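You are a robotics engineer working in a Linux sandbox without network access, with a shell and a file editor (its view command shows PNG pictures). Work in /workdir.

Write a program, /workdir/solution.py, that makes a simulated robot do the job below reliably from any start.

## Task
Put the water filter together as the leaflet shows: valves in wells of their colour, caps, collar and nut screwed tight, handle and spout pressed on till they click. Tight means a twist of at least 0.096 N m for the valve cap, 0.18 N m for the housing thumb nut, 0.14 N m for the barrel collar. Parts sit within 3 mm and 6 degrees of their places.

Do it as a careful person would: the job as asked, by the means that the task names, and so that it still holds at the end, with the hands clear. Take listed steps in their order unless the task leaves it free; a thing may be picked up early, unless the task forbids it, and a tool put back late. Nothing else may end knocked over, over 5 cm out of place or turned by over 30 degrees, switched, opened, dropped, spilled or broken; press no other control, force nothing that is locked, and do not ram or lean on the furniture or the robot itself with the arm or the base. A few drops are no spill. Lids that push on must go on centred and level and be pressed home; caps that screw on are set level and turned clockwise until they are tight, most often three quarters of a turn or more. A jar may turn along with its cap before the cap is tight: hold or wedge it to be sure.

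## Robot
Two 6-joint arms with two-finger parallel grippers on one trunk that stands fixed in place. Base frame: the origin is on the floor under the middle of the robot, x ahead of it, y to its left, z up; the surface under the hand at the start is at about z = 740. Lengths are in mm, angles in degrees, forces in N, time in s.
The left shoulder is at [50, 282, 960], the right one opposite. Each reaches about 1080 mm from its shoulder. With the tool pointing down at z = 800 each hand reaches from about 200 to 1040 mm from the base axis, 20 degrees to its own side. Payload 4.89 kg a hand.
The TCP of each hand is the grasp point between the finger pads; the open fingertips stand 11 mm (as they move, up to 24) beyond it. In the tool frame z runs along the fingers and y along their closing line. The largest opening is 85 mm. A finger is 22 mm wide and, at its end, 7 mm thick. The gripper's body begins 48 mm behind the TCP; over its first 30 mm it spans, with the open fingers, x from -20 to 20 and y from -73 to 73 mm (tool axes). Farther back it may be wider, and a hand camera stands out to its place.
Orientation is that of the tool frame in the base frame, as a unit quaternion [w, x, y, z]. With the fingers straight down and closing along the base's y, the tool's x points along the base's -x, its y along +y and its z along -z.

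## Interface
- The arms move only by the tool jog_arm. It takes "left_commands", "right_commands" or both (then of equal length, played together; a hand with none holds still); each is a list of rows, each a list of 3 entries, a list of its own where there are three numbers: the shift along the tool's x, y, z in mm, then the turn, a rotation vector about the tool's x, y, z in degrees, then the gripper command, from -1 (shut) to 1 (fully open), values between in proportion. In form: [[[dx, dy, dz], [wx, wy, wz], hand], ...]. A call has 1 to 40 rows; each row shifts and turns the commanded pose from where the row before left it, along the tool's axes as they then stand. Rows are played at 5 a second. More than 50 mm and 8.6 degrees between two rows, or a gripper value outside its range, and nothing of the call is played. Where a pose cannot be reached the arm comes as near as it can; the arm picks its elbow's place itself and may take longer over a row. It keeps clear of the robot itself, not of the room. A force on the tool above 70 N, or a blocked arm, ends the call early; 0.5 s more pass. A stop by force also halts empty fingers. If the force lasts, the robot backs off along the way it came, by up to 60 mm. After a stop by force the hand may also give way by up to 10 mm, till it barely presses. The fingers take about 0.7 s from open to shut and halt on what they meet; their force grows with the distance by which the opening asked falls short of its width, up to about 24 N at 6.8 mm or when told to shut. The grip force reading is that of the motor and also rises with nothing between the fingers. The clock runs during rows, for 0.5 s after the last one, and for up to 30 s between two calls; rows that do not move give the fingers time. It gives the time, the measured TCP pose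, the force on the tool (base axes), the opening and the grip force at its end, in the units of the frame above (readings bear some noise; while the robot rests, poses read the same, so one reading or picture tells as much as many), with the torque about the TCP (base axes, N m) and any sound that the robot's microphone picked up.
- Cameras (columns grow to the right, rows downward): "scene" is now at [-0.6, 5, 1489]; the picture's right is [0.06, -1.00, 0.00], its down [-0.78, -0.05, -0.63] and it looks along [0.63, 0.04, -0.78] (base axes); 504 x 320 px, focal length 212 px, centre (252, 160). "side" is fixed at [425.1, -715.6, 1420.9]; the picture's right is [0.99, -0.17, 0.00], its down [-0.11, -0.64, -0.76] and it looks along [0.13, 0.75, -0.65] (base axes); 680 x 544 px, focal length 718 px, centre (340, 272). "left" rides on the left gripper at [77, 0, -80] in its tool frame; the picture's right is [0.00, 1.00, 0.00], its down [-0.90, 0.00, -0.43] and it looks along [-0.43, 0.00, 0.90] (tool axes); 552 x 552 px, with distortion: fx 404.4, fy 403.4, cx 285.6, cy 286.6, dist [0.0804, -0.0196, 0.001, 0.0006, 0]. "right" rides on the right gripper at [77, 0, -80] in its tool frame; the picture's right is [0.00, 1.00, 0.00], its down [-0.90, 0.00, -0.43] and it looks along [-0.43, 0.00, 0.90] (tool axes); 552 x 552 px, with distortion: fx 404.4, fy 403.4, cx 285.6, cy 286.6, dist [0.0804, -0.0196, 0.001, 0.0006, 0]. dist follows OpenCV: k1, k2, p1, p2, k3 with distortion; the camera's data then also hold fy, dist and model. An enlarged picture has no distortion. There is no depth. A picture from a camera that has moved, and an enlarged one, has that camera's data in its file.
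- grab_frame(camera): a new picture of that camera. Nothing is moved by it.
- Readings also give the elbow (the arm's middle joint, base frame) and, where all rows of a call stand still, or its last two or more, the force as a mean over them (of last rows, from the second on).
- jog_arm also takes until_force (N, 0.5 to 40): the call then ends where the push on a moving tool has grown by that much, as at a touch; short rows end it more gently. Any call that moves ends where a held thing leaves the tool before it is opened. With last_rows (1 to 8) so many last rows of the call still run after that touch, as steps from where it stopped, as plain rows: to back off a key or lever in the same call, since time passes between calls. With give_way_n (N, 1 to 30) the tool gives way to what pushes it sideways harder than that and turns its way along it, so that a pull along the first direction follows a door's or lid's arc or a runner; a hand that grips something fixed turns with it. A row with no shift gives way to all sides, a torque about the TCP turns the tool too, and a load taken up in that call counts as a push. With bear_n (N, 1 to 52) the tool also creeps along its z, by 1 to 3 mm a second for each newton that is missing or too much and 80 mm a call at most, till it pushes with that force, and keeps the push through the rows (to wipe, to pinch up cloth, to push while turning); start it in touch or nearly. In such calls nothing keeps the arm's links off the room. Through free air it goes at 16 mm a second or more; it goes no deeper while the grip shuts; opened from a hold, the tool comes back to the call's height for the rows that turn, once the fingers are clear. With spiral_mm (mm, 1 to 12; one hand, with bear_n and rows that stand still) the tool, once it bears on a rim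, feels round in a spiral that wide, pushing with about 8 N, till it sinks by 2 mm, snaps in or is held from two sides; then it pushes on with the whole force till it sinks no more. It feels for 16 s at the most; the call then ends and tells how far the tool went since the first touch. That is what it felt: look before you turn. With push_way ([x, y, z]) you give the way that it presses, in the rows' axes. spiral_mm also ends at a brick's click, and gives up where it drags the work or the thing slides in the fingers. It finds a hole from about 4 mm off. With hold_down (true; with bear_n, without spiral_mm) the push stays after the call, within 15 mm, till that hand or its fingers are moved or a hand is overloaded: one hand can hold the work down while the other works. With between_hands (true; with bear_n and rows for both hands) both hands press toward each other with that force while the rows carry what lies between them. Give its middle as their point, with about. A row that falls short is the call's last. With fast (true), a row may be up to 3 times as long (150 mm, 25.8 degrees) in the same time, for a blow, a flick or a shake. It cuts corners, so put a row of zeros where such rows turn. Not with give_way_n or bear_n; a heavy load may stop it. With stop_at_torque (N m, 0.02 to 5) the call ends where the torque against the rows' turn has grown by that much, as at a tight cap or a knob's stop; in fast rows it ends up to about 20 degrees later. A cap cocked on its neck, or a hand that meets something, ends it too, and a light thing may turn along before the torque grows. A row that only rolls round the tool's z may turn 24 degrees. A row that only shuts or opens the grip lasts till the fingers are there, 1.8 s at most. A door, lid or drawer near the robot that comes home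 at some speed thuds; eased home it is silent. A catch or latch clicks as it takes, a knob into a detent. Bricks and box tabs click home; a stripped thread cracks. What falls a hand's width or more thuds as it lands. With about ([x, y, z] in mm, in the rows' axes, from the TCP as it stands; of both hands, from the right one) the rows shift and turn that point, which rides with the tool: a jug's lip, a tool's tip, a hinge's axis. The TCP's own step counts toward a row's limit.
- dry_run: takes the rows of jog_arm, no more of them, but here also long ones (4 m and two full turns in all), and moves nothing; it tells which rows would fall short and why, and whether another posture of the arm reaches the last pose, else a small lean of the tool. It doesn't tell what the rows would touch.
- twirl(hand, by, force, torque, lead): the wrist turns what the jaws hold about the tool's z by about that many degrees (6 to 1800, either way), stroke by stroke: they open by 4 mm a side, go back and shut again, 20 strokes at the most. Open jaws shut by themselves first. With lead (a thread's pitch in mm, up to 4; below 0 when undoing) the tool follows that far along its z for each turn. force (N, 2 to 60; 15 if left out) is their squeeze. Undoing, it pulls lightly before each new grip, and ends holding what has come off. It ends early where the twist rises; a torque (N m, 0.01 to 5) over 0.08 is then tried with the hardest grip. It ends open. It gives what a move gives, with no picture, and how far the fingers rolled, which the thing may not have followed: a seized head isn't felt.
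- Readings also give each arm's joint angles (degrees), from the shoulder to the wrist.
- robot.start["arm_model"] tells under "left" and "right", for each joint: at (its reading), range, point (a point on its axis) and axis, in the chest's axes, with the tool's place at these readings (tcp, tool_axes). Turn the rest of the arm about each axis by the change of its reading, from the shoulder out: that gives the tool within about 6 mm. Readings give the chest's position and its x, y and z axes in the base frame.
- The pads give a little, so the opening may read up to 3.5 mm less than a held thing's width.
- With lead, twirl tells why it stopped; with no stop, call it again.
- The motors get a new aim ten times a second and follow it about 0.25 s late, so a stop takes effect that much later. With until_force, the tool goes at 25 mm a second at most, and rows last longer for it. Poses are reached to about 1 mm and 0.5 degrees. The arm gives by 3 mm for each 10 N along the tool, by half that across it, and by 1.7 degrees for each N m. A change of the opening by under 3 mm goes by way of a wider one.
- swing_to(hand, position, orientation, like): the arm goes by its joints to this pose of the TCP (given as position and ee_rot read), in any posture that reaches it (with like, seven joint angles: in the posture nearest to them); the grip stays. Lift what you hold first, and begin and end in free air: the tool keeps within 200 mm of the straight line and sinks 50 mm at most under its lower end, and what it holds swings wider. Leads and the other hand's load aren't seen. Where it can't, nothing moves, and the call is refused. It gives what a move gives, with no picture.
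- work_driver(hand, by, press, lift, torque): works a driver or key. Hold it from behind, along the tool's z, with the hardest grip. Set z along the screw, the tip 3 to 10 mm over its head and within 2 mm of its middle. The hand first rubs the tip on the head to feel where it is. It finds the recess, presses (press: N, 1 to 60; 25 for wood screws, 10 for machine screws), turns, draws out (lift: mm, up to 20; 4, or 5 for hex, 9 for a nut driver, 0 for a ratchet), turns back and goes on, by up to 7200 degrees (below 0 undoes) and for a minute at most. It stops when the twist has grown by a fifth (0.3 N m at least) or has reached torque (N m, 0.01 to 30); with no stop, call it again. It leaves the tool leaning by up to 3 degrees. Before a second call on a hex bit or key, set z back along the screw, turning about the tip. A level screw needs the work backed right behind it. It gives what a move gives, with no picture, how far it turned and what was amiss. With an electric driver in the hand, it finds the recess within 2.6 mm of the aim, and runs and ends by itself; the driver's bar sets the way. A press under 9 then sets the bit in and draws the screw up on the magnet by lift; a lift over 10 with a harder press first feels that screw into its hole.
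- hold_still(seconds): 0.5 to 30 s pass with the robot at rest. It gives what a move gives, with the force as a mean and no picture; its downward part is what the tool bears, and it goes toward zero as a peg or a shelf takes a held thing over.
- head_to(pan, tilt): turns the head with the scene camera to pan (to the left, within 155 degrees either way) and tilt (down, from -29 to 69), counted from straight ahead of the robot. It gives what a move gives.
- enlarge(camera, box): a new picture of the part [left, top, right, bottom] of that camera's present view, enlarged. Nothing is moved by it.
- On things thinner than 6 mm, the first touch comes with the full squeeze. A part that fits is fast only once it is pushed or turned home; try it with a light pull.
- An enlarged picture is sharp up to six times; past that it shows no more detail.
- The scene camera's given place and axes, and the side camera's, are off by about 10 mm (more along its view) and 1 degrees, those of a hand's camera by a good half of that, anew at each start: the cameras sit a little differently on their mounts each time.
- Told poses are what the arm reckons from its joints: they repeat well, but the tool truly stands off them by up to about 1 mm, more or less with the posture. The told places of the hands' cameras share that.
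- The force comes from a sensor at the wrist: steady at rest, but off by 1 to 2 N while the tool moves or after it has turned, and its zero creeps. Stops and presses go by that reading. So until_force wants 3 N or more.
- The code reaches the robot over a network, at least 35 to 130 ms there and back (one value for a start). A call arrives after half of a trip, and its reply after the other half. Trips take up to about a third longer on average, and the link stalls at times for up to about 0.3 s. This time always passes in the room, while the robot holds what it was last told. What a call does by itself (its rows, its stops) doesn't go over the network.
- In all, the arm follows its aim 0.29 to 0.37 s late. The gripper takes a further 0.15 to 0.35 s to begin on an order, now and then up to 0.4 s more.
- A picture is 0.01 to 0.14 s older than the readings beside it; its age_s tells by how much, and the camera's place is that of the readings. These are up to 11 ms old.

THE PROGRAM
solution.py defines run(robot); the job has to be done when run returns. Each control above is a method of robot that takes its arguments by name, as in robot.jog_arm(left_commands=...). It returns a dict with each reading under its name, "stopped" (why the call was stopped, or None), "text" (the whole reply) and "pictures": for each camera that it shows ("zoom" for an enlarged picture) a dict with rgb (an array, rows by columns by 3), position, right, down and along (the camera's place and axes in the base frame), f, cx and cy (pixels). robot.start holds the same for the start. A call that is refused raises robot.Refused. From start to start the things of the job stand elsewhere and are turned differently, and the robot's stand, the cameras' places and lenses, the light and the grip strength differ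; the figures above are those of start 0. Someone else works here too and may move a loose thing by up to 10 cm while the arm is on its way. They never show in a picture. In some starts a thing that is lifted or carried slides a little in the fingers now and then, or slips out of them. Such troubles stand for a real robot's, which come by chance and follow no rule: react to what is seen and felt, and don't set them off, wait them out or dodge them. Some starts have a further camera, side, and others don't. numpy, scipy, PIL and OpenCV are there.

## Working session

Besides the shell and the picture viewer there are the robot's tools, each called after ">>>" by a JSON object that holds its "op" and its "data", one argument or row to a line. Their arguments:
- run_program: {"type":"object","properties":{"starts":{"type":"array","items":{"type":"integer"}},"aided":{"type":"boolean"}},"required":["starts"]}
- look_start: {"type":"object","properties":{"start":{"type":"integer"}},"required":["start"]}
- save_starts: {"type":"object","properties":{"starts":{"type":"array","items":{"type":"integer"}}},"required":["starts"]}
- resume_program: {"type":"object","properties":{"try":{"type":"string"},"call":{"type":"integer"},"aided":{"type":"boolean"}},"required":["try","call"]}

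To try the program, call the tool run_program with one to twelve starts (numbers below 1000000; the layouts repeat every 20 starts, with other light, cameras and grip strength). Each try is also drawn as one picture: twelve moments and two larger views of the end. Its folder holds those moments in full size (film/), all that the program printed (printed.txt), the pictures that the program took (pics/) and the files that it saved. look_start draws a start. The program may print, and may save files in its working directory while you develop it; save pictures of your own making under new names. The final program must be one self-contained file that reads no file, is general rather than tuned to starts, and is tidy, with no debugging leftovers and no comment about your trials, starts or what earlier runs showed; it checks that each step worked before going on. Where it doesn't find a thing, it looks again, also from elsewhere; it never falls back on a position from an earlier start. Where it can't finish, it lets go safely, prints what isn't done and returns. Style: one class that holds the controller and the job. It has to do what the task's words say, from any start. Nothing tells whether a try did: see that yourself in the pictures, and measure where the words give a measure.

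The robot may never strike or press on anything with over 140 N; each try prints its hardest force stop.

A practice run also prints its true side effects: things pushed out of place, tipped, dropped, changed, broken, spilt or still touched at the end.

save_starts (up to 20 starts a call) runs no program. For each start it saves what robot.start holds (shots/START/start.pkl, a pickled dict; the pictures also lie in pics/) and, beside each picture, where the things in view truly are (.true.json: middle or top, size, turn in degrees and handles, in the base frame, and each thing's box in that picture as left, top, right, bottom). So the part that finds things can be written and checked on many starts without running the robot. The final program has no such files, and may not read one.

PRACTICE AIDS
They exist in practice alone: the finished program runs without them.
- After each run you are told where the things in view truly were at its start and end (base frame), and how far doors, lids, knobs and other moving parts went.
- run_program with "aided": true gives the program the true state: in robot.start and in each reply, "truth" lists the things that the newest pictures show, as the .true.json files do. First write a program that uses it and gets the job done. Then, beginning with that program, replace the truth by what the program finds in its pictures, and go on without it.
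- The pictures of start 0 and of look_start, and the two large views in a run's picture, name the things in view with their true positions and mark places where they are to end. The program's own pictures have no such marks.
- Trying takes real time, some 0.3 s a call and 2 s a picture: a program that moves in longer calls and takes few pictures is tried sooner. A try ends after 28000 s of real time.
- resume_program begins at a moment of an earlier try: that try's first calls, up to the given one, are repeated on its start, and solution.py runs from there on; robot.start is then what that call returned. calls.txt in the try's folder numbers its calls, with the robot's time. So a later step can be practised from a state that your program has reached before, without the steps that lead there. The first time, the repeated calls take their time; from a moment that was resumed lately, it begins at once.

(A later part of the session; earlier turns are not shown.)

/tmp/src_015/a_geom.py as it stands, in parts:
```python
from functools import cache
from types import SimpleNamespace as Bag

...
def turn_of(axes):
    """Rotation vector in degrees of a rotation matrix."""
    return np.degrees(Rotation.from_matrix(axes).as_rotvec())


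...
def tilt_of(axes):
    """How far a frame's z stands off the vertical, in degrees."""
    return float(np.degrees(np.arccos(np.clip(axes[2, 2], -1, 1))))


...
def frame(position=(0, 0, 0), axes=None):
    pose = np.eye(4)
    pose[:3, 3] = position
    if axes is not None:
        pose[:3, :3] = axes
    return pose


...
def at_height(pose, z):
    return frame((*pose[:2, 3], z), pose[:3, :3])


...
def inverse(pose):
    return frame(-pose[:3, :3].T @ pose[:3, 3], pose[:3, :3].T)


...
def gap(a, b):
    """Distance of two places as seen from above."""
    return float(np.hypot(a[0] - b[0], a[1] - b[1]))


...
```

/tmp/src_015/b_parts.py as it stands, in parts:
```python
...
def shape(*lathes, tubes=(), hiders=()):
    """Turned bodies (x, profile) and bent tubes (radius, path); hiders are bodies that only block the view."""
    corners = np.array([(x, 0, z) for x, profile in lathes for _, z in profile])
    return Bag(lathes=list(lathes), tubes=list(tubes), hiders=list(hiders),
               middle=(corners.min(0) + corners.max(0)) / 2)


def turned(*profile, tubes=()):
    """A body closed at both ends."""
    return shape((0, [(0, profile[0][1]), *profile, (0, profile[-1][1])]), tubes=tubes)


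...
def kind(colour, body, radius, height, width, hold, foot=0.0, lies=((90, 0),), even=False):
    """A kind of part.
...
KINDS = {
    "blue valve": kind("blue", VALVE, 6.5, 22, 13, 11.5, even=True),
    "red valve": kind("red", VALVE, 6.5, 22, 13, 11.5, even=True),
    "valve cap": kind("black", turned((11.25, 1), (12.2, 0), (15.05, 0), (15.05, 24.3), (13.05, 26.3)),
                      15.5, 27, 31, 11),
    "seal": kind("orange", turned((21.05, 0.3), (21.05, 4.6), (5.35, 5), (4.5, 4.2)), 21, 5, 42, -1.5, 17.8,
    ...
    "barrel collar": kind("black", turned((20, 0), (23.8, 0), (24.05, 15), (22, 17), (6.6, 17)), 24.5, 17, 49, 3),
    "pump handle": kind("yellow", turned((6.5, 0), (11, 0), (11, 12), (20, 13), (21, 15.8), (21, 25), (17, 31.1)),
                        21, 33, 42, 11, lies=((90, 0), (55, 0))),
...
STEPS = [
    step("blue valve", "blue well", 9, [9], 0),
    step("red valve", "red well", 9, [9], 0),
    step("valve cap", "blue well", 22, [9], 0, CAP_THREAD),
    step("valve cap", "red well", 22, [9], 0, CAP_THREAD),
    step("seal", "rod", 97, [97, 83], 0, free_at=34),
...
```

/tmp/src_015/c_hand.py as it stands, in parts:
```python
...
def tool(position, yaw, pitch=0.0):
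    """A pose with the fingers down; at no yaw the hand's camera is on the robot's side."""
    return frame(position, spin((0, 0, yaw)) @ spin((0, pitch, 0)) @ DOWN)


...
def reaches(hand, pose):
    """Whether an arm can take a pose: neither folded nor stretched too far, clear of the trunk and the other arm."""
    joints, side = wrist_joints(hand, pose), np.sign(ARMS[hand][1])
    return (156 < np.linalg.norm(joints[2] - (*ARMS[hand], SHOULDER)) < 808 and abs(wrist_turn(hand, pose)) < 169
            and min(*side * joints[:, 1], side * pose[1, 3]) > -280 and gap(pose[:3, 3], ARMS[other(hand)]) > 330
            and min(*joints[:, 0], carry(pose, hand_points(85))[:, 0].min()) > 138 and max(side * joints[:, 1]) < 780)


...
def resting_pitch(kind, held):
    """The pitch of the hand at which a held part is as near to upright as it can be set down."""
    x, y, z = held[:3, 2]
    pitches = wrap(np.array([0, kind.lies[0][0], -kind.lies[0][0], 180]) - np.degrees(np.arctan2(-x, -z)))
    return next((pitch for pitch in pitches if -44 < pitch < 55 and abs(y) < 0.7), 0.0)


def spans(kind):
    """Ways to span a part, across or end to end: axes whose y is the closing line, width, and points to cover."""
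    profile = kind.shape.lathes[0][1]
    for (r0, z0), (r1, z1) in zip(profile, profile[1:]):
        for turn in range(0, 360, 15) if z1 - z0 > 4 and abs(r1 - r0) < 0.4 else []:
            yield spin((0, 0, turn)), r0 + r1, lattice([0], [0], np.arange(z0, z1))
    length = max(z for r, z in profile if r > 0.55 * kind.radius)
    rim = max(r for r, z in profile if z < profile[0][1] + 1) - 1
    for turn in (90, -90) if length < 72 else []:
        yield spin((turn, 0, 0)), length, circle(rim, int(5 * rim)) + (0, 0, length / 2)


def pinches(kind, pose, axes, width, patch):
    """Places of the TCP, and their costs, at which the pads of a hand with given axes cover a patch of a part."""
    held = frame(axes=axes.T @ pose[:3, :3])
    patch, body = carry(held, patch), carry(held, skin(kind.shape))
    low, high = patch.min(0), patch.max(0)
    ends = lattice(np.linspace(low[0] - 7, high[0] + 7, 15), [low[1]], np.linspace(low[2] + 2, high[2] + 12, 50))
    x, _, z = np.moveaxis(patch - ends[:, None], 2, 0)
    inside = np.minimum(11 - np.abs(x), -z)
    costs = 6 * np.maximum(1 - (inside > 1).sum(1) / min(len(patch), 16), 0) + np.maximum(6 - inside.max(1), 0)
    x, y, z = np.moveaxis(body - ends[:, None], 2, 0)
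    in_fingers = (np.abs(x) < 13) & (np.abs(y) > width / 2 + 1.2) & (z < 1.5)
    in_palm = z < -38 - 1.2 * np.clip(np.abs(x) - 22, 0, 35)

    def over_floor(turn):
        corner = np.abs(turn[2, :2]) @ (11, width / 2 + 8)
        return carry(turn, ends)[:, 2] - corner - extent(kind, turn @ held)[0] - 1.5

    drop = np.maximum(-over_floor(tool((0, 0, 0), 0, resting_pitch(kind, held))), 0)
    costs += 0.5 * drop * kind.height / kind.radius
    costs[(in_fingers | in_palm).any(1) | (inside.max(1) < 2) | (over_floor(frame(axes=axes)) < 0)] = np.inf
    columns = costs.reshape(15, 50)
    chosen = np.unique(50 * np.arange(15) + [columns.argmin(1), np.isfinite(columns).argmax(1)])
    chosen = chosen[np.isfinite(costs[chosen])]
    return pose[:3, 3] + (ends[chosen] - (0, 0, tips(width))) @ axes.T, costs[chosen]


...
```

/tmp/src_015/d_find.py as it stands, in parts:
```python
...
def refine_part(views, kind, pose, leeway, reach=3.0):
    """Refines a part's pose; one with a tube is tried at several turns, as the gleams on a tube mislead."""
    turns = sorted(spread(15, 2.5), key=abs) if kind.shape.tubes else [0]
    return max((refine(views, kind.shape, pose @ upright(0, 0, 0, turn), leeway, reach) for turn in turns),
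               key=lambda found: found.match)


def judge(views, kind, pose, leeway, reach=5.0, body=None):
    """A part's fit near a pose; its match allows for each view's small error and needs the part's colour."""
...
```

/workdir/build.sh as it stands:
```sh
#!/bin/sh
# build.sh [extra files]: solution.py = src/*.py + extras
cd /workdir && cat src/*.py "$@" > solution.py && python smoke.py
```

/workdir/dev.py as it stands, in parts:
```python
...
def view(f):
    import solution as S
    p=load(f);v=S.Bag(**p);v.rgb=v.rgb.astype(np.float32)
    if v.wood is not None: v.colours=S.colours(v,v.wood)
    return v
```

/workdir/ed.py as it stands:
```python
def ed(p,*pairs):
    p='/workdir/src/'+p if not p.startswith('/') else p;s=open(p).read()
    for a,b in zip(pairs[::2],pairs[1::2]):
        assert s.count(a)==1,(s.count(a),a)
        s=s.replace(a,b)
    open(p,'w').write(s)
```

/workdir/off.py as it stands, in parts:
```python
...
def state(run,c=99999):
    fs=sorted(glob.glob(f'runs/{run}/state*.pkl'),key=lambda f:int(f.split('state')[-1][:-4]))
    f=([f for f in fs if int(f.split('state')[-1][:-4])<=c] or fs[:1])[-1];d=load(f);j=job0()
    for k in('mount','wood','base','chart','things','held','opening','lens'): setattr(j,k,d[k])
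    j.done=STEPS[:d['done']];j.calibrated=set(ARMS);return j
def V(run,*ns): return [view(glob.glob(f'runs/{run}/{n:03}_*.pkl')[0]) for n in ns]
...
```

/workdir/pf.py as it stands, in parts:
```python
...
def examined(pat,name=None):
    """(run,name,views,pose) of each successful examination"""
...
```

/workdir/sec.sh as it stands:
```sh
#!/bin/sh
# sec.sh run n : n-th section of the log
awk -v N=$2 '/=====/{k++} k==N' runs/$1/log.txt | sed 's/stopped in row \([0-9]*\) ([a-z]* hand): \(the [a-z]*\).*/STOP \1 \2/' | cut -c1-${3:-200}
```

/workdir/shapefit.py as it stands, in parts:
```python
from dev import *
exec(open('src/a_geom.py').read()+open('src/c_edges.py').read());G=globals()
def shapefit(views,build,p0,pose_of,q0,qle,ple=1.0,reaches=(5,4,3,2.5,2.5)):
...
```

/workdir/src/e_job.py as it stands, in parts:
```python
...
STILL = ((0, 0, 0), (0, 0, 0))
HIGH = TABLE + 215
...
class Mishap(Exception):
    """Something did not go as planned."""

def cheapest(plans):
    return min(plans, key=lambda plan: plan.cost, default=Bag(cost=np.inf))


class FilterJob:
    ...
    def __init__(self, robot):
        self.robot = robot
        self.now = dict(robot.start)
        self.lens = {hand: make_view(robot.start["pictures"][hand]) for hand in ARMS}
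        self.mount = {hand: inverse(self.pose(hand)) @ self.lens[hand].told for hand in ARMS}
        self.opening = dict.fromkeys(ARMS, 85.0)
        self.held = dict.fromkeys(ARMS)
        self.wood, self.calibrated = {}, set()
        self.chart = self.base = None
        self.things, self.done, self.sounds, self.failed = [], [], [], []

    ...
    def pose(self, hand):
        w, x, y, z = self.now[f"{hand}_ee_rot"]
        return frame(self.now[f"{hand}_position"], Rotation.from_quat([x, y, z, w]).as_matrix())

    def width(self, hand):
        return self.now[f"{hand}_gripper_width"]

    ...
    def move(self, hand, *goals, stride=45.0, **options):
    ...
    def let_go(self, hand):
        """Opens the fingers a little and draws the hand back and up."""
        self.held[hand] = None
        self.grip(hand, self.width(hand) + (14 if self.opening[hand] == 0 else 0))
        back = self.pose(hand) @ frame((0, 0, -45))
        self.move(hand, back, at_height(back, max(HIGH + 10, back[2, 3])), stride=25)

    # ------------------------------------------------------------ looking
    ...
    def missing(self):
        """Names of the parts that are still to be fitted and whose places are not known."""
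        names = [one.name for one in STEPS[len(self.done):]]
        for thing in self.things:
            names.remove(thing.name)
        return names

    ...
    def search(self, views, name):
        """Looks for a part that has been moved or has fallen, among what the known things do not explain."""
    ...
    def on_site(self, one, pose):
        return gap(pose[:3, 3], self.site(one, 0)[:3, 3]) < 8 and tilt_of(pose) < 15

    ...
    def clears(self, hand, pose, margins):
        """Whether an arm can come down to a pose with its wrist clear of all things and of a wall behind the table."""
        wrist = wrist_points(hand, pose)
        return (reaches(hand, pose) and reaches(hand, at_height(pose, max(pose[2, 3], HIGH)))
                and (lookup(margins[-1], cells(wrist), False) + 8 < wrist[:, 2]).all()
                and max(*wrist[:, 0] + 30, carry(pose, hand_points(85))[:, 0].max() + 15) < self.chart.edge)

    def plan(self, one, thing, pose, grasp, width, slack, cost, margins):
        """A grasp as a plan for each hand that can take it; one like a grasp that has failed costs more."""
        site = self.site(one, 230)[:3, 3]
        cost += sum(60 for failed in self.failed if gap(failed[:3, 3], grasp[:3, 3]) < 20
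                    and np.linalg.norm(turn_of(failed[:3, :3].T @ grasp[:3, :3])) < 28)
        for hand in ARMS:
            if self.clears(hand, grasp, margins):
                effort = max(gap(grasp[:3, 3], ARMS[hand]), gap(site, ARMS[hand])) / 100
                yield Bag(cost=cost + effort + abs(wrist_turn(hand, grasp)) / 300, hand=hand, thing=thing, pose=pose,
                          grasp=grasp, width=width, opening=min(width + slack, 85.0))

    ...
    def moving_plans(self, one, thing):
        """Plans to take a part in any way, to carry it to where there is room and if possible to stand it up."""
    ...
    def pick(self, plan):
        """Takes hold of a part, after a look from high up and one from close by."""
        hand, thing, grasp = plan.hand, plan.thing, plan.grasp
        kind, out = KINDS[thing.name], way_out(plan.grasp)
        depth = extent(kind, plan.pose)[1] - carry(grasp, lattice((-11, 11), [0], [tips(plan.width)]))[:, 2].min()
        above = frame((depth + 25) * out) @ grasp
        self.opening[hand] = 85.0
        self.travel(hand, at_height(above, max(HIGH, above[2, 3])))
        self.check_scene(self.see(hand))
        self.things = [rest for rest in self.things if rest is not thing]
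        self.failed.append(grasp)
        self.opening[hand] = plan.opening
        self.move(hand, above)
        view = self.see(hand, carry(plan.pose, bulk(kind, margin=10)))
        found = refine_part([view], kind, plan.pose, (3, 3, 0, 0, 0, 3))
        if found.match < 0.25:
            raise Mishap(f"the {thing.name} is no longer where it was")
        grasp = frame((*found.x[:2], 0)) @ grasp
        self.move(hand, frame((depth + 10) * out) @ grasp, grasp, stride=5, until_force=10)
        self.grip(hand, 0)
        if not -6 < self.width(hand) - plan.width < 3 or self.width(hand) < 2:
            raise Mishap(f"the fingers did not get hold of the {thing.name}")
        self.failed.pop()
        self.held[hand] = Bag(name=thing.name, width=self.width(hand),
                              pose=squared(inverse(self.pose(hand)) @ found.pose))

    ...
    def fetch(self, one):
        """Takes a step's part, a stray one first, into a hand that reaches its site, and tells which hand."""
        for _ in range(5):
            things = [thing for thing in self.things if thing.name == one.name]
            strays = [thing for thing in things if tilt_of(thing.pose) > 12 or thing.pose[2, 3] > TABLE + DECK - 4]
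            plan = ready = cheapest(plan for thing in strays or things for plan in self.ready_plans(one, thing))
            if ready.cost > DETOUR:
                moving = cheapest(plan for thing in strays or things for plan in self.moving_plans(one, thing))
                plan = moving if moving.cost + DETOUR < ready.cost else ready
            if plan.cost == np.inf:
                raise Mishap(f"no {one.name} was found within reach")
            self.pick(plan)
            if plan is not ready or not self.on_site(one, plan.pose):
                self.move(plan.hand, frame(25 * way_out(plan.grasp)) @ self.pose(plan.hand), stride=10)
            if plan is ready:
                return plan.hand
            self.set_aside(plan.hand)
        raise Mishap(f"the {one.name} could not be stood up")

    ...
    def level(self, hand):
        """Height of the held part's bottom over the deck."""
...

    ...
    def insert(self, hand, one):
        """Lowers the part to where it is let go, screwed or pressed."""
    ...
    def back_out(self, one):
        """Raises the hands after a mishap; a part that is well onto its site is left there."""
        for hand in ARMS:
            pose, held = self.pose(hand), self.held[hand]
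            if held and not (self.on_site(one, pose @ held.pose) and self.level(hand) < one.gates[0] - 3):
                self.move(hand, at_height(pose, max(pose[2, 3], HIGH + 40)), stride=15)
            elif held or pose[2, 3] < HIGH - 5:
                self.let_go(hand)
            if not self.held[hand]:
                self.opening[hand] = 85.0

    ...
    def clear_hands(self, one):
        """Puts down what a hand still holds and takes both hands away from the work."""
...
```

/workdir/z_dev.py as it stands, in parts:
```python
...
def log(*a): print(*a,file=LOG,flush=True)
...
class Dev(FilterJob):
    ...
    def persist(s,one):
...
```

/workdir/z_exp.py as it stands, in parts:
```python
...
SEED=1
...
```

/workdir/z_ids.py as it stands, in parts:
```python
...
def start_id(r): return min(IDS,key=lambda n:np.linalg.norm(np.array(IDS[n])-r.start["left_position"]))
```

```bash
cd /workdir && python - <<'E'
from ed import ed
ed('a_geom.py','from functools import cache\n','from contextlib import suppress\nfrom functools import cache\n')
ed('b_parts.py','turned((6.5, 0), (11, 0), (11, 12), (20, 13), (21, 15.8), (21, 25), (17, 31.1))','turned((7.5, 0), (12, 0), (12, 11), (21, 15.8), (21, 25), (17, 31.1))')
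ed('c_hand.py','''    profile = kind.shape.lathes[0][1]
    for (r0, z0), (r1, z1) in zip(profile, profile[1:]):
''','''    profile = kind.shape.lathes[0][1]
    stems = [[(radius, z) for z in path[path[:, 0] == 0, 2][[0, -1]]] for radius, path in kind.shape.tubes]
    for (r0, z0), (r1, z1) in [*zip(profile, profile[1:]), *stems]:
''','''    in_fingers = (np.abs(x) < 13) & (np.abs(y) > width / 2 + 1.2) & (z < 1.5)
''','''    beside = np.abs(y) - width / 2
    in_fingers = (np.abs(x) < 13) & (beside > 1.2) & (beside < 19 - 0.6 * z) & (z < 1.5)
''')
ed('e_job.py','''        return (reaches(hand, pose) and reaches(hand, at_height(pose, max(pose[2, 3], HIGH)))
''','''        return (all(reaches(hand, each) for each in (pose, at_height(pose, HIGH), retreat(pose)[1]))
''','''        back = self.pose(hand) @ frame((0, 0, -45))
        self.move(hand, back, at_height(back, max(HIGH + 10, back[2, 3])), stride=25)
''','''        self.move(hand, *retreat(self.pose(hand)), stride=25)
''','''def cheapest(plans):''','''def retreat(pose):
    """The way of a hand that has let go: back along the fingers, and up."""
    back = pose @ frame((0, 0, -45))
    return back, at_height(back, max(HIGH + 10, back[2, 3]))


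def cheapest(plans):''',
'''        if not -6 < self.width(hand) - plan.width < 3 or self.width(hand) < 2:
            raise Mishap(f"the fingers did not get hold of the {thing.name}")
        self.failed.pop()
''','''        if not -6 < self.width(hand) - plan.width < 4 or self.width(hand) < 2:
            raise Mishap(f"the fingers did not get hold of the {thing.name}")
''','''            if plan is ready:
                return plan.hand
''','''            if plan is ready:
                self.tried.clear()
                return plan.hand
''','self.failed.append(grasp)','self.tried.append(grasp)','self.sounds, self.failed =','self.sounds, self.tried =',
'''one like a grasp that has failed costs more."""''','''one like a grasp already tried costs more."""''',
'''        cost += sum(60 for failed in self.failed if gap(failed[:3, 3], grasp[:3, 3]) < 20
                    and np.linalg.norm(turn_of(failed[:3, :3].T @ grasp[:3, :3])) < 28)
''','''        cost += sum(60 for tried in self.tried if gap(tried[:3, 3], grasp[:3, 3]) < 30
                    and np.linalg.norm(turn_of(tried[:3, :3].T @ grasp[:3, :3])) < 28)
''','''            if held and not (self.on_site(one, pose @ held.pose) and self.level(hand) < one.gates[0] - 3):
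                self.move(hand, at_height(pose, max(pose[2, 3], HIGH + 40)), stride=15)
            elif held or pose[2, 3] < HIGH - 5:
                self.let_go(hand)
''','''            with suppress(Mishap):
                if held and not (self.on_site(one, pose @ held.pose) and self.level(hand) < one.gates[0] - 3):
                    self.move(hand, at_height(pose, max(pose[2, 3], HIGH + 40)), stride=15)
                elif held or pose[2, 3] < HIGH - 5:
                    self.let_go(hand)
''')
E
./build.sh; cat > /tmp/t9.py <<'E'
import sys;sys.path.insert(0,'/workdir')
from pf import *
k=KINDS['pump handle']
for r,n,ns,q in examined('017_*','pump handle'):
    vs=V(r,*ns);out=[r,round(tilt_of(q)),'%.2f'%judge(vs,k,q,(3,3,3,4,4,4)).match]
    f=glob.glob(f'runs/{r}/{ns[-1]+2:03}_pick.pkl')
    if f: out.append('%.2f'%refine_part([view(f[0])],k,q,(3,3,0,0,0,3)).match)
    print(*out,end=' | ')
print()
for r,n,ns,q in examined('017_start7','spout'):
    v=V(r,ns[0])[0];j=state(r,[90,135,190][min(2,(ns[0]-30)//20)]+5);j.things=[Bag(**t) for t in v.things];th=Bag(name=n,pose=q);j.things.append(th)
    ps=sorted(j.moving_plans(STEPS[13],th),key=lambda p:p.cost);seen=set()
    for p in ps:
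        if p.width not in seen:
            seen.add(p.width);held=inverse(p.grasp)@p.pose
            print('    %.1f'%p.cost,p.hand,'lean %.0f roll %.0f'%(180-tilt_of(p.grasp),np.degrees(np.arcsin(p.grasp[2,1]))),p.width,p.opening,'after %.0f'%tilt_of(tool((0,0,0),0,resting_pitch(KINDS[n],held))@held))
    print()
    if ns[0]>70: break
E
python /tmp/t9.py & python /tmp/t1.py | grep -v "\[\]"; wait
```

```text
reached first move
017_start0 180 0.75 0.35 | 017_start0 180 0.76 0.83 | 017_start0 180 0.77 0.40 | 017_start1 0 0.80 0.47 | 017_start3 180 0.75 | 017_start3 180 0.74 0.34 | 017_start3 180 0.75 0.44 | 017_start7 180 0.71 0.55 | 017_start7 180 0.71 0.44 | 017_start7 180 0.70 0.81 | 
    40.5 left lean 55 roll 0 6.86 14.86 after 0
    49.3 right lean 40 roll -5 22.1 30.1 after 90
    96.4 right lean 45 roll 0 23.0 31.0 after 0

    32.3 right lean 47 roll 0 6.86 22.86 after 0
    35.9 right lean 10 roll -3 22.1 38.1 after 90
    97.0 right lean 13 roll 0 23.0 31.0 after 93

    30.4 right lean 10 roll 1 22.1 38.1 after 90
    53.4 right lean 32 roll -15 6.86 14.86 after 93
    196.3 right lean 9 roll 0 23.0 39.0 after 93

10 [532.  89.] -75.0 14.2s ['valve cap [321. 506.] left cost 10.8 ready True lean 5', 'ready cost inf', 'valve cap [264. 323.] left cost 45.6 ready False lean 20', '-> [690.   160.   770.22] 3.8s']
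19 [561. -31.] 79.0 12.6s ['ready cost inf', 'red valve [261. 308.] left cost 48.2 ready False lean 20', '-> [730.    40.   770.33] 3.3s', 'housing thumb nut [ 257. -239.] right cost 11.8 ready True lean 5']
```

```bash
cd /workdir && python - <<'E'
from ed import ed
ed('c_hand.py','if length < 72 else []','if length < 72 and not stems else []')
E
cat > z_exp2.py <<'E'
CHAINS=[[0,2],[4,5,6,7,8,9],[13],[10,11,12],[1,3]]
class Exp2(Exp):
    install=Dev.install;lo=.7
    def jog(s,hand,rows,**k):
        if s.drop and s.held[hand]:
            s.drop=False;i=max(0,int(s.rng.uniform(s.lo,1.0)*len(rows))-1);w=s.width(hand)+10;log('DROP row',i,'of',len(rows))
            rows=[(*r[:2],w if i<=n<i+4 else 0) for n,r in enumerate(rows[:i+3]+[STILL]*6)]
        return Dev.jog(s,hand,rows,**k)
    def sink(s,hand,goal,force,gates):
        if s.mode=='C' or s.mode=='M' and goal<s.one.gates[0]: s.mode='';s.drop=True;s.lo=.2
        return super().sink(hand,goal,force,gates)
    def work(s):
        out=_sys.stdout;_sys.stdout=open('prints.txt','w');n=start_id(s.robot);s.rng=np.random.default_rng(n+100*SEED);s.truths=[];res=[]
        chains=[[STEPS[i] for i in CHAINS[(n+c)%5]] for c in range(5)];STEPS[:]=sum(chains,[])
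        for c,chain in enumerate(chains):
            for i,one in enumerate(chain):
                s.mode=m=str(s.rng.choice(MODES));s.lo=.6;log('MODE',m);ok=s.persist(one);log('RESULT',one.name,m,ok)
                if ok: s.done.append(one);continue
                res.append(one.name+' '+m);s.clear_hands(one)
                rest=chain[i+(one.name in s.missing()):]
                STEPS[:]=[x for x in STEPS if not any(x is y for y in chain[i:])]+rest;break
        s.clear_hands(one);out.write('failed '+str(res)+'\n');out.flush()
MODES=['N','N','C','M']
JOB=Exp2
E
./build.sh z_dev.py z_ids.py z_exp.py z_exp2.py; cp -r src /tmp/src_018
```

```text
reached first move
```

>>> {"op": "run_program", "data": {
  "starts": [11,12,13,14,15,16],
  "aided": true
}}

```text
start 11: the program ran to its end; ended at 752 s after 381 calls; force stops 0; side effects: none; picture: runs/018_start11/film.png
truly, at the start (base frame, mm): filter base middle [702.0, 62.0, 801.0], turned 120.0 degrees; red valve middle [740.0, 397.0, 751.0], turned 154.0 degrees; blue valve middle [691.0, -126.0, 751.0], turned -162.0 degrees; seal middle [525.0, -79.0, 760.0], turned -109.0 degrees; seal middle [502.0, -145.0, 760.0], turned -109.0 degrees; carbon core middle [777.0, -264.0, 775.0], turned 0.0 degrees; ceramic element middle [675.0, -323.0, 775.0], turned 7.0 degrees; filter housing middle [651.0, -204.0, 782.0], turned 18.0 degrees; piston middle [656.0, 290.0, 806.0], turned -81.0 degrees; valve cap middle [535.0, 139.0, 753.0], turned 97.0 degrees; valve cap middle [501.0, 208.0, 753.0], turned 60.0 degrees; housing thumb nut middle [728.0, -220.0, 747.0], turned -26.0 degrees; barrel collar middle [743.0, 286.0, 748.0], turned -6.0 degrees; pump handle middle [460.0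, 143.0, 756.0], turned 30.0 degrees; spout middle [559.0, 351.0, 771.0], turned 57.0 degrees; seal rest middle [514.0, -112.0, 753.0], turned -109.0 degrees
truly, at the end (base frame, mm): filter base middle [702.0, 62.0, 801.0], turned 120.0 degrees; red valve middle [740.0, 397.0, 751.0], turned 154.0 degrees; blue valve middle [691.0, -126.0, 751.0], turned -162.0 degrees; seal middle [525.0, -79.0, 760.0], turned -109.0 degrees; seal middle [502.0, -145.0, 760.0], turned -109.0 degrees; carbon core middle [777.0, -264.0, 775.0], turned 0.0 degrees; ceramic element middle [675.0, -323.0, 775.0], turned 7.0 degrees; filter housing middle [651.0, -204.0, 782.0], turned 18.0 degrees; piston middle [656.0, 290.0, 806.0], turned -81.0 degrees; valve cap middle [535.0, 139.0, 753.0], turned 97.0 degrees; valve cap middle [501.0, 208.0, 753.0], turned 60.0 degrees; housing thumb nut middle [728.0, -220.0, 747.0], turned -26.0 degrees; barrel collar middle [743.0, 286.0, 748.0], turned -6.0 degrees; pump handle middle [460.0, 143.0, 756.0], turned 30.0 degrees; spout middle [559.0, 351.0, 771.0], turned 57.0 degrees
failed ['seal N', 'spout N', 'piston C', 'red valve N', 'blue valve C']

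start 12: the program ran to its end; ended at 1869 s after 769 calls; force stops 0; side effects: none; picture: runs/018_start12/film.png
truly, at the start (base frame, mm): filter base middle [530.0, 37.0, 801.0], turned -92.0 degrees; red valve middle [629.0, -58.0, 751.0], turned 174.0 degrees; blue valve middle [381.0, 128.0, 751.0], turned 53.0 degrees; seal middle [432.0, -87.0, 760.0], turned -97.0 degrees; seal middle [423.0, -156.0, 760.0], turned -97.0 degrees; carbon core middle [639.0, 150.0, 775.0], turned -24.0 degrees; ceramic element middle [588.0, -158.0, 775.0], turned -97.0 degrees; filter housing middle [715.0, 145.0, 782.0], turned -149.0 degrees; piston middle [720.0, 230.0, 806.0], turned -92.0 degrees; valve cap middle [542.0, 319.0, 753.0], turned 141.0 degrees; valve cap middle [519.0, 458.0, 753.0], turned -40.0 degrees; housing thumb nut middle [442.0, -261.0, 747.0], turned 149.0 degrees; barrel collar middle [726.0, 353.0, 748.0], turned -151.0 degrees; pump handle middle [417.0, 467.0, 756.0], turned 179.0 degrees; spout middle [348.0, -98.0, 771.0], turned 179.0 degrees; seal rest middle [427.0, -122.0, 753.0], turned -97.0 degrees
truly, at the end (base frame, mm): filter base middle [717.0, 7.0, 772.0], turned -159.0 degrees; red valve middle [814.0, 69.0, 774.0], turned 18.0 degrees; blue valve middle [412.0, 239.0, 751.0], turned 73.0 degrees; seal middle [424.0, -87.0, 760.0], turned -90.0 degrees; seal middle [691.0, -81.0, 755.0], turned -130.0 degrees; carbon core middle [642.0, 153.0, 775.0], turned -27.0 degrees; ceramic element middle [718.0, -253.0, 761.0], turned -133.0 degrees; filter housing middle [715.0, 145.0, 782.0], turned -149.0 degrees; piston middle [775.0, 5.0, 769.0], turned 8.0 degrees; valve cap middle [542.0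, 319.0, 753.0], turned 141.0 degrees; valve cap middle [815.0, 67.0, 775.0], turned -156.0 degrees; housing thumb nut middle [442.0, -261.0, 747.0], turned 149.0 degrees; barrel collar middle [780.0, -9.0, 767.0], turned -156.0 degrees; pump handle middle [795.0, -50.0, 762.0], turned 23.0 degrees; spout middle [447.0, -30.0, 753.0], turned 15.0 degrees
failed ['spout N', 'valve cap M', 'blue valve C', 'seal C']

start 13: the program ran to its end; ended at 2982 s after 1280 calls; force stops 2, the hardest at 108 N; side effects: none; picture: runs/018_start13/film.png
truly, at the start (base frame, mm): filter base middle [487.0, -108.0, 801.0], turned -99.0 degrees; red valve middle [513.0, 88.0, 751.0], turned 164.0 degrees; blue valve middle [606.0, -18.0, 751.0], turned -80.0 degrees; seal middle [346.0, -186.0, 760.0], turned -101.0 degrees; seal middle [332.0, -255.0, 760.0], turned -101.0 degrees; carbon core middle [524.0, -302.0, 775.0], turned -103.0 degrees; ceramic element middle [600.0, -279.0, 775.0], turned -150.0 degrees; filter housing middle [445.0, -360.0, 782.0], turned 153.0 degrees; piston middle [611.0, 156.0, 806.0], turned -101.0 degrees; valve cap middle [651.0, -7.0, 753.0], turned -8.0 degrees; valve cap middle [340.0, 223.0, 753.0], turned 64.0 degrees; housing thumb nut middle [585.0, -422.0, 747.0], turned 99.0 degrees; barrel collar middle [439.0, 144.0, 748.0], turned 179.0 degrees; pump handle middle [332.0, -6.0, 756.0], turned 109.0 degrees; spout middle [308.0, 72.0, 771.0], turned 22.0 degrees; piston stand middle [611.0, 156.0, 752.0], turned -101.0 degrees
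truly, at the end (base frame, mm): filter base middle [562.0, -86.0, 801.0], turned -58.0 degrees; red valve middle [502.0, 10.0, 777.0], turned -158.0 degrees; blue valve middle [566.0, -92.0, 777.0], turned -13.0 degrees; seal middle [599.0, -146.0, 768.0], turned -154.0 degrees; seal middle [599.0, -146.0, 843.0], turned -126.0 degrees; carbon core middle [599.0, -146.0, 806.0], turned -135.0 degrees; ceramic element middle [599.0, -145.0, 806.0], turned 121.0 degrees; filter housing middle [599.0, -146.0, 808.0], turned 134.0 degrees; piston middle [533.0, -41.0, 822.0], turned 42.0 degrees; valve cap middle [565.0, -92.0, 780.0], turned 146.0 degrees; valve cap middle [502.0, 10.0, 781.0], turned -153.0 degrees; housing thumb nut middle [599.0, -146.0, 857.0], turned 52.0 degrees; barrel collar middle [534.0, -41.0, 840.0], turned -6.0 degrees; pump handle middle [533.0, -41.0, 881.0], turned -8.0 degrees; spout middle [638.0, -128.0, 766.0], turned 130.0 degrees; seal rest middle [339.0, -220.0, 753.0], turned -101.0 degrees
failed ['valve cap M', 'spout N']

start 14: the program ran to its end; ended at 1182 s after 538 calls; force stops 0; side effects: pump valve red on the floor; picture: runs/018_start14/film.png
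truly, at the start (base frame, mm): filter base middle [521.0, -88.0, 801.0], turned 115.0 degrees; red valve middle [434.0, 218.0, 751.0], turned 87.0 degrees; blue valve middle [354.0, 151.0, 751.0], turned 55.0 degrees; seal middle [375.0, -184.0, 760.0], turned -95.0 degrees; seal middle [369.0, -254.0, 760.0], turned -95.0 degrees; carbon core middle [311.0, -92.0, 775.0], turned 168.0 degrees; ceramic element middle [549.0, -321.0, 775.0], turned 175.0 degrees; filter housing middle [462.0, -355.0, 782.0], turned -69.0 degrees; piston middle [561.0, 150.0, 806.0], turned -113.0 degrees; valve cap middle [511.0, 350.0, 753.0], turned -25.0 degrees; valve cap middle [677.0, 116.0, 753.0], turned -118.0 degrees; housing thumb nut middle [390.0, -366.0, 747.0], turned 11.0 degrees; barrel collar middle [627.0, 249.0, 748.0], turned 24.0 degrees; pump handle middle [466.0, 131.0, 756.0], turned 71.0 degrees; spout middle [306.0, 181.0, 771.0], turned -74.0 degrees; leaflet middle [752.0, -143.0, 873.0], turned -88.0 degrees
truly, at the end (base frame, mm): filter base middle [761.0, -91.0, 768.0], turned 101.0 degrees; red valve middle [148.0, 582.0, 7.0], turned 178.0 degrees; blue valve middle [568.0, -295.0, 747.0], turned -116.0 degrees; seal middle [530.0, -161.0, 742.0], turned -135.0 degrees; seal middle [692.0, -482.0, 742.0], turned -105.0 degrees; carbon core middle [311.0, -92.0, 775.0], turned 168.0 degrees; ceramic element middle [549.0, -321.0, 775.0], turned 175.0 degrees; filter housing middle [462.0, -355.0, 782.0], turned -69.0 degrees; piston middle [797.0, -389.0, 750.0], turned -178.0 degrees; valve cap middle [418.0, 247.0, 755.0], turned -94.0 degrees; valve cap middle [745.0, 395.0, 753.0], turned -76.0 degrees; housing thumb nut middle [390.0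, -366.0, 747.0], turned 11.0 degrees; barrel collar middle [627.0, 249.0, 748.0], turned 24.0 degrees; pump handle middle [466.0, 131.0, 756.0], turned 71.0 degrees; spout middle [517.0, -2.0, 771.0], turned -179.0 degrees; seal rest middle [372.0, -219.0, 753.0], turned -95.0 degrees
failed ['valve cap C', 'blue valve N', 'seal C', 'spout C', 'piston N']

start 15: the program ran to its end; ended at 2345 s after 1053 calls; force stops 3, the hardest at 87 N; side effects: none; picture: runs/018_start15/film.png
truly, at the start (base frame, mm): filter base middle [607.0, -25.0, 801.0], turned -90.0 degrees; red valve middle [414.0, 83.0, 751.0], turned 125.0 degrees; blue valve middle [490.0, -54.0, 751.0], turned 56.0 degrees; seal middle [466.0, -111.0, 760.0], turned -88.0 degrees; seal middle [469.0, -181.0, 760.0], turned -88.0 degrees; carbon core middle [598.0, 165.0, 775.0], turned -33.0 degrees; ceramic element middle [700.0, -100.0, 775.0], turned -96.0 degrees; filter housing middle [552.0, -250.0, 782.0], turned -76.0 degrees; piston middle [667.0, 218.0, 806.0], turned -73.0 degrees; valve cap middle [703.0, 67.0, 753.0], turned 129.0 degrees; valve cap middle [467.0, 227.0, 753.0], turned -151.0 degrees; housing thumb nut middle [659.0, -236.0, 747.0], turned 100.0 degrees; barrel collar middle [490.0, 162.0, 748.0], turned -171.0 degrees; pump handle middle [485.0, 82.0, 756.0], turned -179.0 degrees; spout middle [415.0, -294.0, 771.0], turned -7.0 degrees; seal rest middle [468.0, -146.0, 753.0], turned -88.0 degrees
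truly, at the end (base frame, mm): filter base middle [743.0, -21.0, 801.0], turned -33.0 degrees; red valve middle [648.0, 41.0, 777.0], turned 85.0 degrees; blue valve middle [749.0, -25.0, 777.0], turned -42.0 degrees; seal middle [802.0, -60.0, 843.0], turned 18.0 degrees; seal middle [802.0, -61.0, 768.0], turned 6.0 degrees; carbon core middle [802.0, -61.0, 806.0], turned 86.0 degrees; ceramic element middle [803.0, -62.0, 806.0], turned -4.0 degrees; filter housing middle [802.0, -60.0, 808.0], turned 29.0 degrees; piston middle [699.0, 8.0, 822.0], turned 10.0 degrees; valve cap middle [648.0, 41.0, 780.0], turned -135.0 degrees; valve cap middle [748.0, -25.0, 780.0], turned 60.0 degrees; housing thumb nut middle [619.0, -221.0, 747.0], turned -168.0 degrees; barrel collar middle [698.0, 8.0, 840.0], turned -14.0 degrees; pump handle middle [699.0, 8.0, 881.0], turned 101.0 degrees; spout middle [853.0, -109.0, 803.0], turned -94.0 degrees
failed ['housing thumb nut N', 'valve cap M']

start 16: the program ran to its end; ended at 1937 s after 873 calls; force stops 0; side effects: pump housing on the floor; pump base is still touched; picture: runs/018_start16/film.png
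truly, at the start (base frame, mm): filter base middle [509.0, 89.0, 801.0], turned -91.0 degrees; red valve middle [355.0, 398.0, 751.0], turned 67.0 degrees; blue valve middle [300.0, -107.0, 751.0], turned -37.0 degrees; seal middle [393.0, 14.0, 760.0], turned -74.0 degrees; seal middle [411.0, -54.0, 760.0], turned -74.0 degrees; carbon core middle [583.0, -68.0, 775.0], turned 142.0 degrees; ceramic element middle [374.0, -171.0, 775.0], turned 15.0 degrees; filter housing middle [265.0, -47.0, 782.0], turned -107.0 degrees; piston middle [621.0, 359.0, 806.0], turned -73.0 degrees; valve cap middle [488.0, 440.0, 753.0], turned 99.0 degrees; valve cap middle [413.0, 300.0, 753.0], turned 48.0 degrees; housing thumb nut middle [303.0, 65.0, 747.0], turned 1.0 degrees; barrel collar middle [413.0, 506.0, 748.0], turned -76.0 degrees; pump handle middle [351.0, 286.0, 756.0], turned -90.0 degrees; spout middle [541.0, 301.0, 771.0], turned 14.0 degrees; piston stand middle [621.0, 359.0, 752.0], turned -73.0 degrees
truly, at the end (base frame, mm): filter base middle [284.0, 97.0, 776.0], turned 16.0 degrees; red valve middle [180.0, 49.0, 787.0], turned 159.0 degrees; blue valve middle [612.0, -158.0, 751.0], turned 12.0 degrees; seal middle [680.0, -555.0, 761.0], turned 97.0 degrees; seal middle [361.0, 87.0, 785.0], turned -142.0 degrees; carbon core middle [350.0, 122.0, 771.0], turned 135.0 degrees; ceramic element middle [350.0, 121.0, 772.0], turned -144.0 degrees; filter housing middle [355.0, -959.0, 26.0], turned 19.0 degrees; piston middle [213.0, 150.0, 746.0], turned -137.0 degrees; valve cap middle [179.0, 52.0, 788.0], turned -46.0 degrees; valve cap middle [413.0, 300.0, 753.0], turned 48.0 degrees; housing thumb nut middle [306.0, 68.0, 748.0],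 turned -7.0 degrees; barrel collar middle [222.0, 116.0, 764.0], turned 5.0 degrees; pump handle middle [198.0, 200.0, 720.0], turned -24.0 degrees; spout middle [479.0, -50.0, 748.0], turned 7.0 degrees; piston stand middle [621.0, 359.0, 752.0], turned -73.0 degrees
failed ['seal M', 'spout N', 'valve cap M', 'blue valve C']
```

```bash
cd /workdir; head -45 runs/018_start11/log.txt | grep -v "pic " | cut -c1-250 | tail -22 | sed 's/F \[.*j6/j6/'; sort runs/018_start11/prints.txt | uniq -c | sort -rn | head -3
```

```text
#8 13.2 l move<soar<sweep 10 [ 451.4  370.7 1089.3]  j6 -9.2 
#10 15.6 l move<soar<park 7 [ 399.3  482.  1090. ]  j6 -33.0 
#11 18.3 r move<soar<sweep 10 [ 700.  -370.4 1090. ]  j6 -6.9 
#13 21.1 r move<soar<sweep 10 [ 701.3  -90.5 1089. ]  j6 15.2 
#15 23.7 r move<soar<sweep 9 [ 450.3  -90.  1091.5]  j6 19.1 
#17 26.5 r move<soar<sweep 10 [ 451.1 -369.4 1089.3]  j6 -9.2 
TRUTH sweep {(525.0, -79.0, 760.0, -109.0, 0), (502.0, -145.0, 760.0, -109.0, 0)}
#19 36.0 r move<soar<calibrate 15 [ 680.5   27.  1060. ]  j6 0.6 
MISHAP the right hand did not get to its place (out of reach)
--- survey
#20 40.0 r move<soar<park 16 [ 398.8 -481.8 1091. ]  j6 -33.1 
#21 42.8 l move<soar<sweep 10 [ 699.5  369.3 1090.9]  j6 -6.8 
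#23 45.5 l move<soar<sweep 9 [ 699.3   90.3 1089.9]  j6 14.8 
#25 48.1 l move<soar<sweep 9 [ 450.4   90.8 1090.2]  j6 19.1 
#27 50.9 l move<soar<sweep 10 [ 449.4  369.7 1088.5]  j6 -9.1 
#29 53.4 l move<soar<park 7 [ 399.6  482.6 1089.7]  j6 -33.4 
#30 56.1 r move<soar<sweep 10 [ 700.1 -369.8 1089.6]  j6 -6.7 
#32 58.9 r move<soar<sweep 9 [ 698.9  -90.4 1090.2]  j6 14.9 
#34 61.5 r move<soar<sweep 9 [ 450.4  -90.8 1089.4]  j6 18.9 
#36 64.3 r move<soar<sweep 10 [ 449.9 -369.4 1089.3]  j6 -9.1 
TRUTH sweep {(525.0, -79.0, 760.0, -109.0, 0), (502.0, -145.0, 760.0, -109.0, 0)}
#38 74.6 r move<soar<calibrate 15 [ 680.5   27.4 1061. ]  j6 1.0 
      4 spout: the right hand did not get to its place (out of reach)
      4 seal: the right hand did not get to its place (out of reach)
      4 red valve: the right hand did not get to its place (out of reach)
```

```bash
cd /workdir && cat > brief.py <<'E'
import re,sys
for r in sys.argv[1:]:
    print('##',r)
    for i,s in enumerate(open(f'runs/{r}/log.txt').read().split('=====')[1:]):
        res=re.search(r'RESULT (.*)',s);ev=[]
        for l in s.split('\n'):
            if l.startswith('MISHAP'):
                t=l[7:];ev.append('!'+('slip' if 'slipped' in t else 'gone' if 'no longer' in t else 'NOBASE' if 'base was not' in t else 'notfound' if 'within reach' in t else 'noseat' if 'in its seat' in t else 'nohold' if 'get hold' in t else t[-45:]))
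            if l.startswith('on site? ['): ev.append('site%s/%s'%(re.findall(r'[\d.]+',l)[2],re.search(r'tilt (\d+)',l).group(1)))
            if l.startswith('plan'): ev.append('p%s/%s'%(re.search(r'tilt (\d+)',l).group(1),re.search(r'cost (\d+)',l).group(1)))
            if 'passed its limit' in l: ev.append('FORCE')
        print(i+1,res and res.group(1),*ev[1:])
        if ev.count('!NOBASE')>1: break
E
python brief.py 018_start1[2-6] 2>&1 | head -5 >/dev/null; python brief.py 018_start12 018_start13 018_start14 018_start15 018_start16
```

```text
## 018_start12
1 spout N False !slip p103/25 !gone !notfound !notfound
2 piston N True !slip p94/8 p0/5
3 barrel collar M True !slip site836.5/0 p0/6
4 pump handle N True !slip p180/25 p87/7 p0/5
5 red valve C True !slip site766.2/0
6 valve cap M False !noseat site766.7/0 p0/7 ! hand did not get to its place (out of reach) !slip !NOBASE
7 blue valve C False !the blue well is not where it was !NOBASE !NOBASE !NOBASE
## 018_start13
1 piston N True !slip p0/6
2 barrel collar N True !slip p15/7 p0/6
3 pump handle N True !slip p180/26 ! hand did not get to its place (out of reach) p87/8 p0/6
4 red valve C True !slip site765.7/0
5 valve cap M False !noseat site766.4/0 p0/7 p0/6 !gone site767./1 p1/6 p0/7 FORCE !; the commanded pose is now the measured one) FORCE site767./0 p0/7 p0/6 FORCE !; the commanded pose is now the measured one) FORCE
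6 blue valve N True !gone p0/8 !slip p90/25 p90/15 p0/6
7 valve cap C True !the valve cap does not go onto the blue well p0/7
8 seal C True !slip site765.4/0
9 carbon core C True !slip site770.7/0
10 ceramic element N True !slip p90/7 p0/7
11 seal M True !slip site840.3/0
12 filter housing C True !slip p0/6 !the filter housing does not go onto the rod p0/6
13 housing thumb nut M True
14 spout N False !slip !notfound !notfound !notfound
## 018_start14
1 red valve N True !slip p90/24 p90/14 p0/5
2 valve cap C False !the valve cap does not go onto the red well !NOBASE !NOBASE !NOBASE
## 018_start15
1 blue valve C True !slip p0/7 !slip site765.7/1
2 valve cap C True !the valve cap does not go onto the blue well p0/7
3 seal N True !slip p0/6
4 carbon core M True !slip site770./0
5 ceramic element C True !slip site770.6/0
6 seal C True !slip site840.5/0
7 filter housing C True !slip site765.9/0
8 housing thumb nut N False !slip p0/53 !gone p0/51 !the row's line, as far along as the tool got) p0/13 p0/6 !gone
9 spout M True
10 piston N True !slip p0/6
11 barrel collar M True !the barrel collar does not go onto the barrel site836.4/1 p1/7
12 pump handle C True !slip site863.7/0 p0/6
13 red valve N True !slip p90/14 p0/6
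14 valve cap M False !noseat site766.7/0 p0/8 p0/6 FORCE !; the commanded pose is now the measured one) FORCE site767.4/0 p0/6 FORCE !slip site766.7/0 p0/8 p0/7 FORCE !; the commanded pose is now the measured one) FORCE
## 018_start16
1 seal N True !slip p0/15
2 carbon core N True !slip p90/8 p0/6
3 ceramic element M True !the ceramic element does not go onto the rod site771./0
4 seal M False !slip !notfound !notfound !notfound
5 spout N False !slip p102/83 !the row's line, as far along as the tool got) p104/30 !gone p103/136 !the row's line, as far along as the tool got)
6 piston N True !slip p0/5
7 barrel collar C True !slip site837.5/1 p1/5
8 pump handle C True !slip site863.6/0 p0/5
9 red valve N True !slip p86/38 p90/15 p0/7
10 valve cap M False !the valve cap does not go onto the red well !NOBASE !NOBASE !slip
```

```bash
cd /workdir && f(){ sed 's/ F \[/ F[/; s/T \[[^]]*,\([^]]*\)\]/Tz\1/; s/j6 [-0-9.]*//' | cut -c1-170; }; ./sec.sh 018_start13 5 300 | grep -v "pic \|screw<persist\|stroke<screw\|soar\|check_sc\|stock\|surround\|tighten<screw [0-9]* .*[0-9] $" | f | sed -n '9,34p'
```

```text
#367 886.7 l move<travel<offer 22 [-110.51    8.38  103.7 ] L[ 8.8  8.1 43.4] F[-1.1, 1.4, 1.0] Tz 0.0 w 30.1 24.8  
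  hold [-0.7  -0.13  0.41] [-0. -0.  0.]
  fit offer [-0.76  0.25 -0.    0.    0.    0.  ] m 0.52 sh 1.00
#369 888.3 l move<offer<offer 3 [-120.33    1.01   91.3 ] L[-0.4  1.1 30.6] F[-0.5, 1.2, 0.8] Tz -0.01 w 30.1 25.1  
#370 890.2 l sink<sink<lower 6 [-120.28    0.72   72.5 ] L[-0.4  0.8 11.8] F[-0.5, -0.3, 0.8] Tz 0.01 w 30.1 25.0  
#371 891.1 l settle<insert 1 [-120.12   -0.27   72.7 ] L[-0.2 -0.2 12. ] F[-0.3, -0.1, 0.2] Tz 0.01 w 30.1 25.0  
DROP row 1 of 8
#372 894.0 l sink<sink<lower 10 [-120.37   -0.01   67.4 ] L[-0.4  0.   6.7] F[1.3, 1.6, 0.0] Tz 0.02 w 30.1 24.3  
#373 895.4 l grip<screw 1 [-120.35   -0.1    67.4 ]  F[-0.7, 0.1, 0.4] Tz 0.0 w 41.9 0.0  
#374 896.7 l move<screw 3 [-120.47   -0.02   67.4 ]  F[-0.7, 0.0, 0.4] Tz 0.0 w 41.9 0.1  
#375 898.6 l screw 3 [-120.37   -0.01   65.6 ]  F[0.5, 0.2, -0.2] Tz -0.03 w 30.1 24.7  
#377 902.4 l screw 3 [-121.17   -0.03   67.1 ]  F[2.5, 2.5, 0.4] Tz 0.01 w 30.4 24.7  
#379 906.5 l screw 3 [-120.85   -0.79   66.4 ]  F[-0.9, -0.1, 0.8] Tz 0.01 w 30.4 25.2  
#381 911.1 l screw 3 [-121.05   -0.82   65.8 ]  F[1.8, 1.3, 0.6] Tz -0.01 w 30.7 24.7  
#383 915.0 l screw 3 [-120.66   -1.98   66.1 ]  F[-0.1, -0.9, 0.9] Tz 0.0 w 30.4 24.7  
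#385 919.7 l screw 4 [-120.87   -2.62   66.1 ]  F[1.4, 2.3, -1.0] Tz 0.03 w 30.7 24.5  
#387 924.6 l screw 4 [-120.43   -3.46   65.7 ]  F[2.3, 1.5, 0.2] Tz 0.01 w 31.3 24.5  
#389 928.6 l screw 4 [-119.36   -5.72   64.  ]  F[-2.1, -2.0, 1.8] Tz -0.02 w 31.3 25.1  
#391 933.6 l screw 4 [-118.14   -7.65   61.9 ]  F[-1.1, 0.4, 1.4] Tz 0.0 w 31.6 24.5  
#393 937.2 l screw 4 [-117.1    -9.11   64.  ]  F[0.1, -0.2, 0.6] Tz 0.0 w 41.5 0.0  
#395 944.1 l screw 7 [-119.75   -9.63   65.  ]  F[2.4, 2.7, -0.4] Tz -0.01 w 31.9 24.5  
#397 949.4 l screw 6 [-119.11   -9.83   65.6 ]  F[2.5, 1.5, 0.2] Tz -0.01 w 31.9 25.0  
#399 955.6 l screw 6 [-119.33   -9.76   65.6 ]  F[2.7, 2.5, 0.6] Tz 0.0 w 31.6 24.3  
#401 961.5 l screw 6 [-118.82  -10.39   65.3 ]  F[-0.4, 3.2, 0.1] Tz -0.03 w 31.6 24.4  
#403 968.1 l screw 6 [-118.59  -10.56   64.2 ]  F[-1.7, 0.7, 4.5] Tz 0.01 w 31.6 24.6  
#405 973.4 l screw 6 [-118.3   -10.51   61.7 ]  F[0.8, 0.9, 1.1] Tz 0.01 w 31.9 24.9  
```

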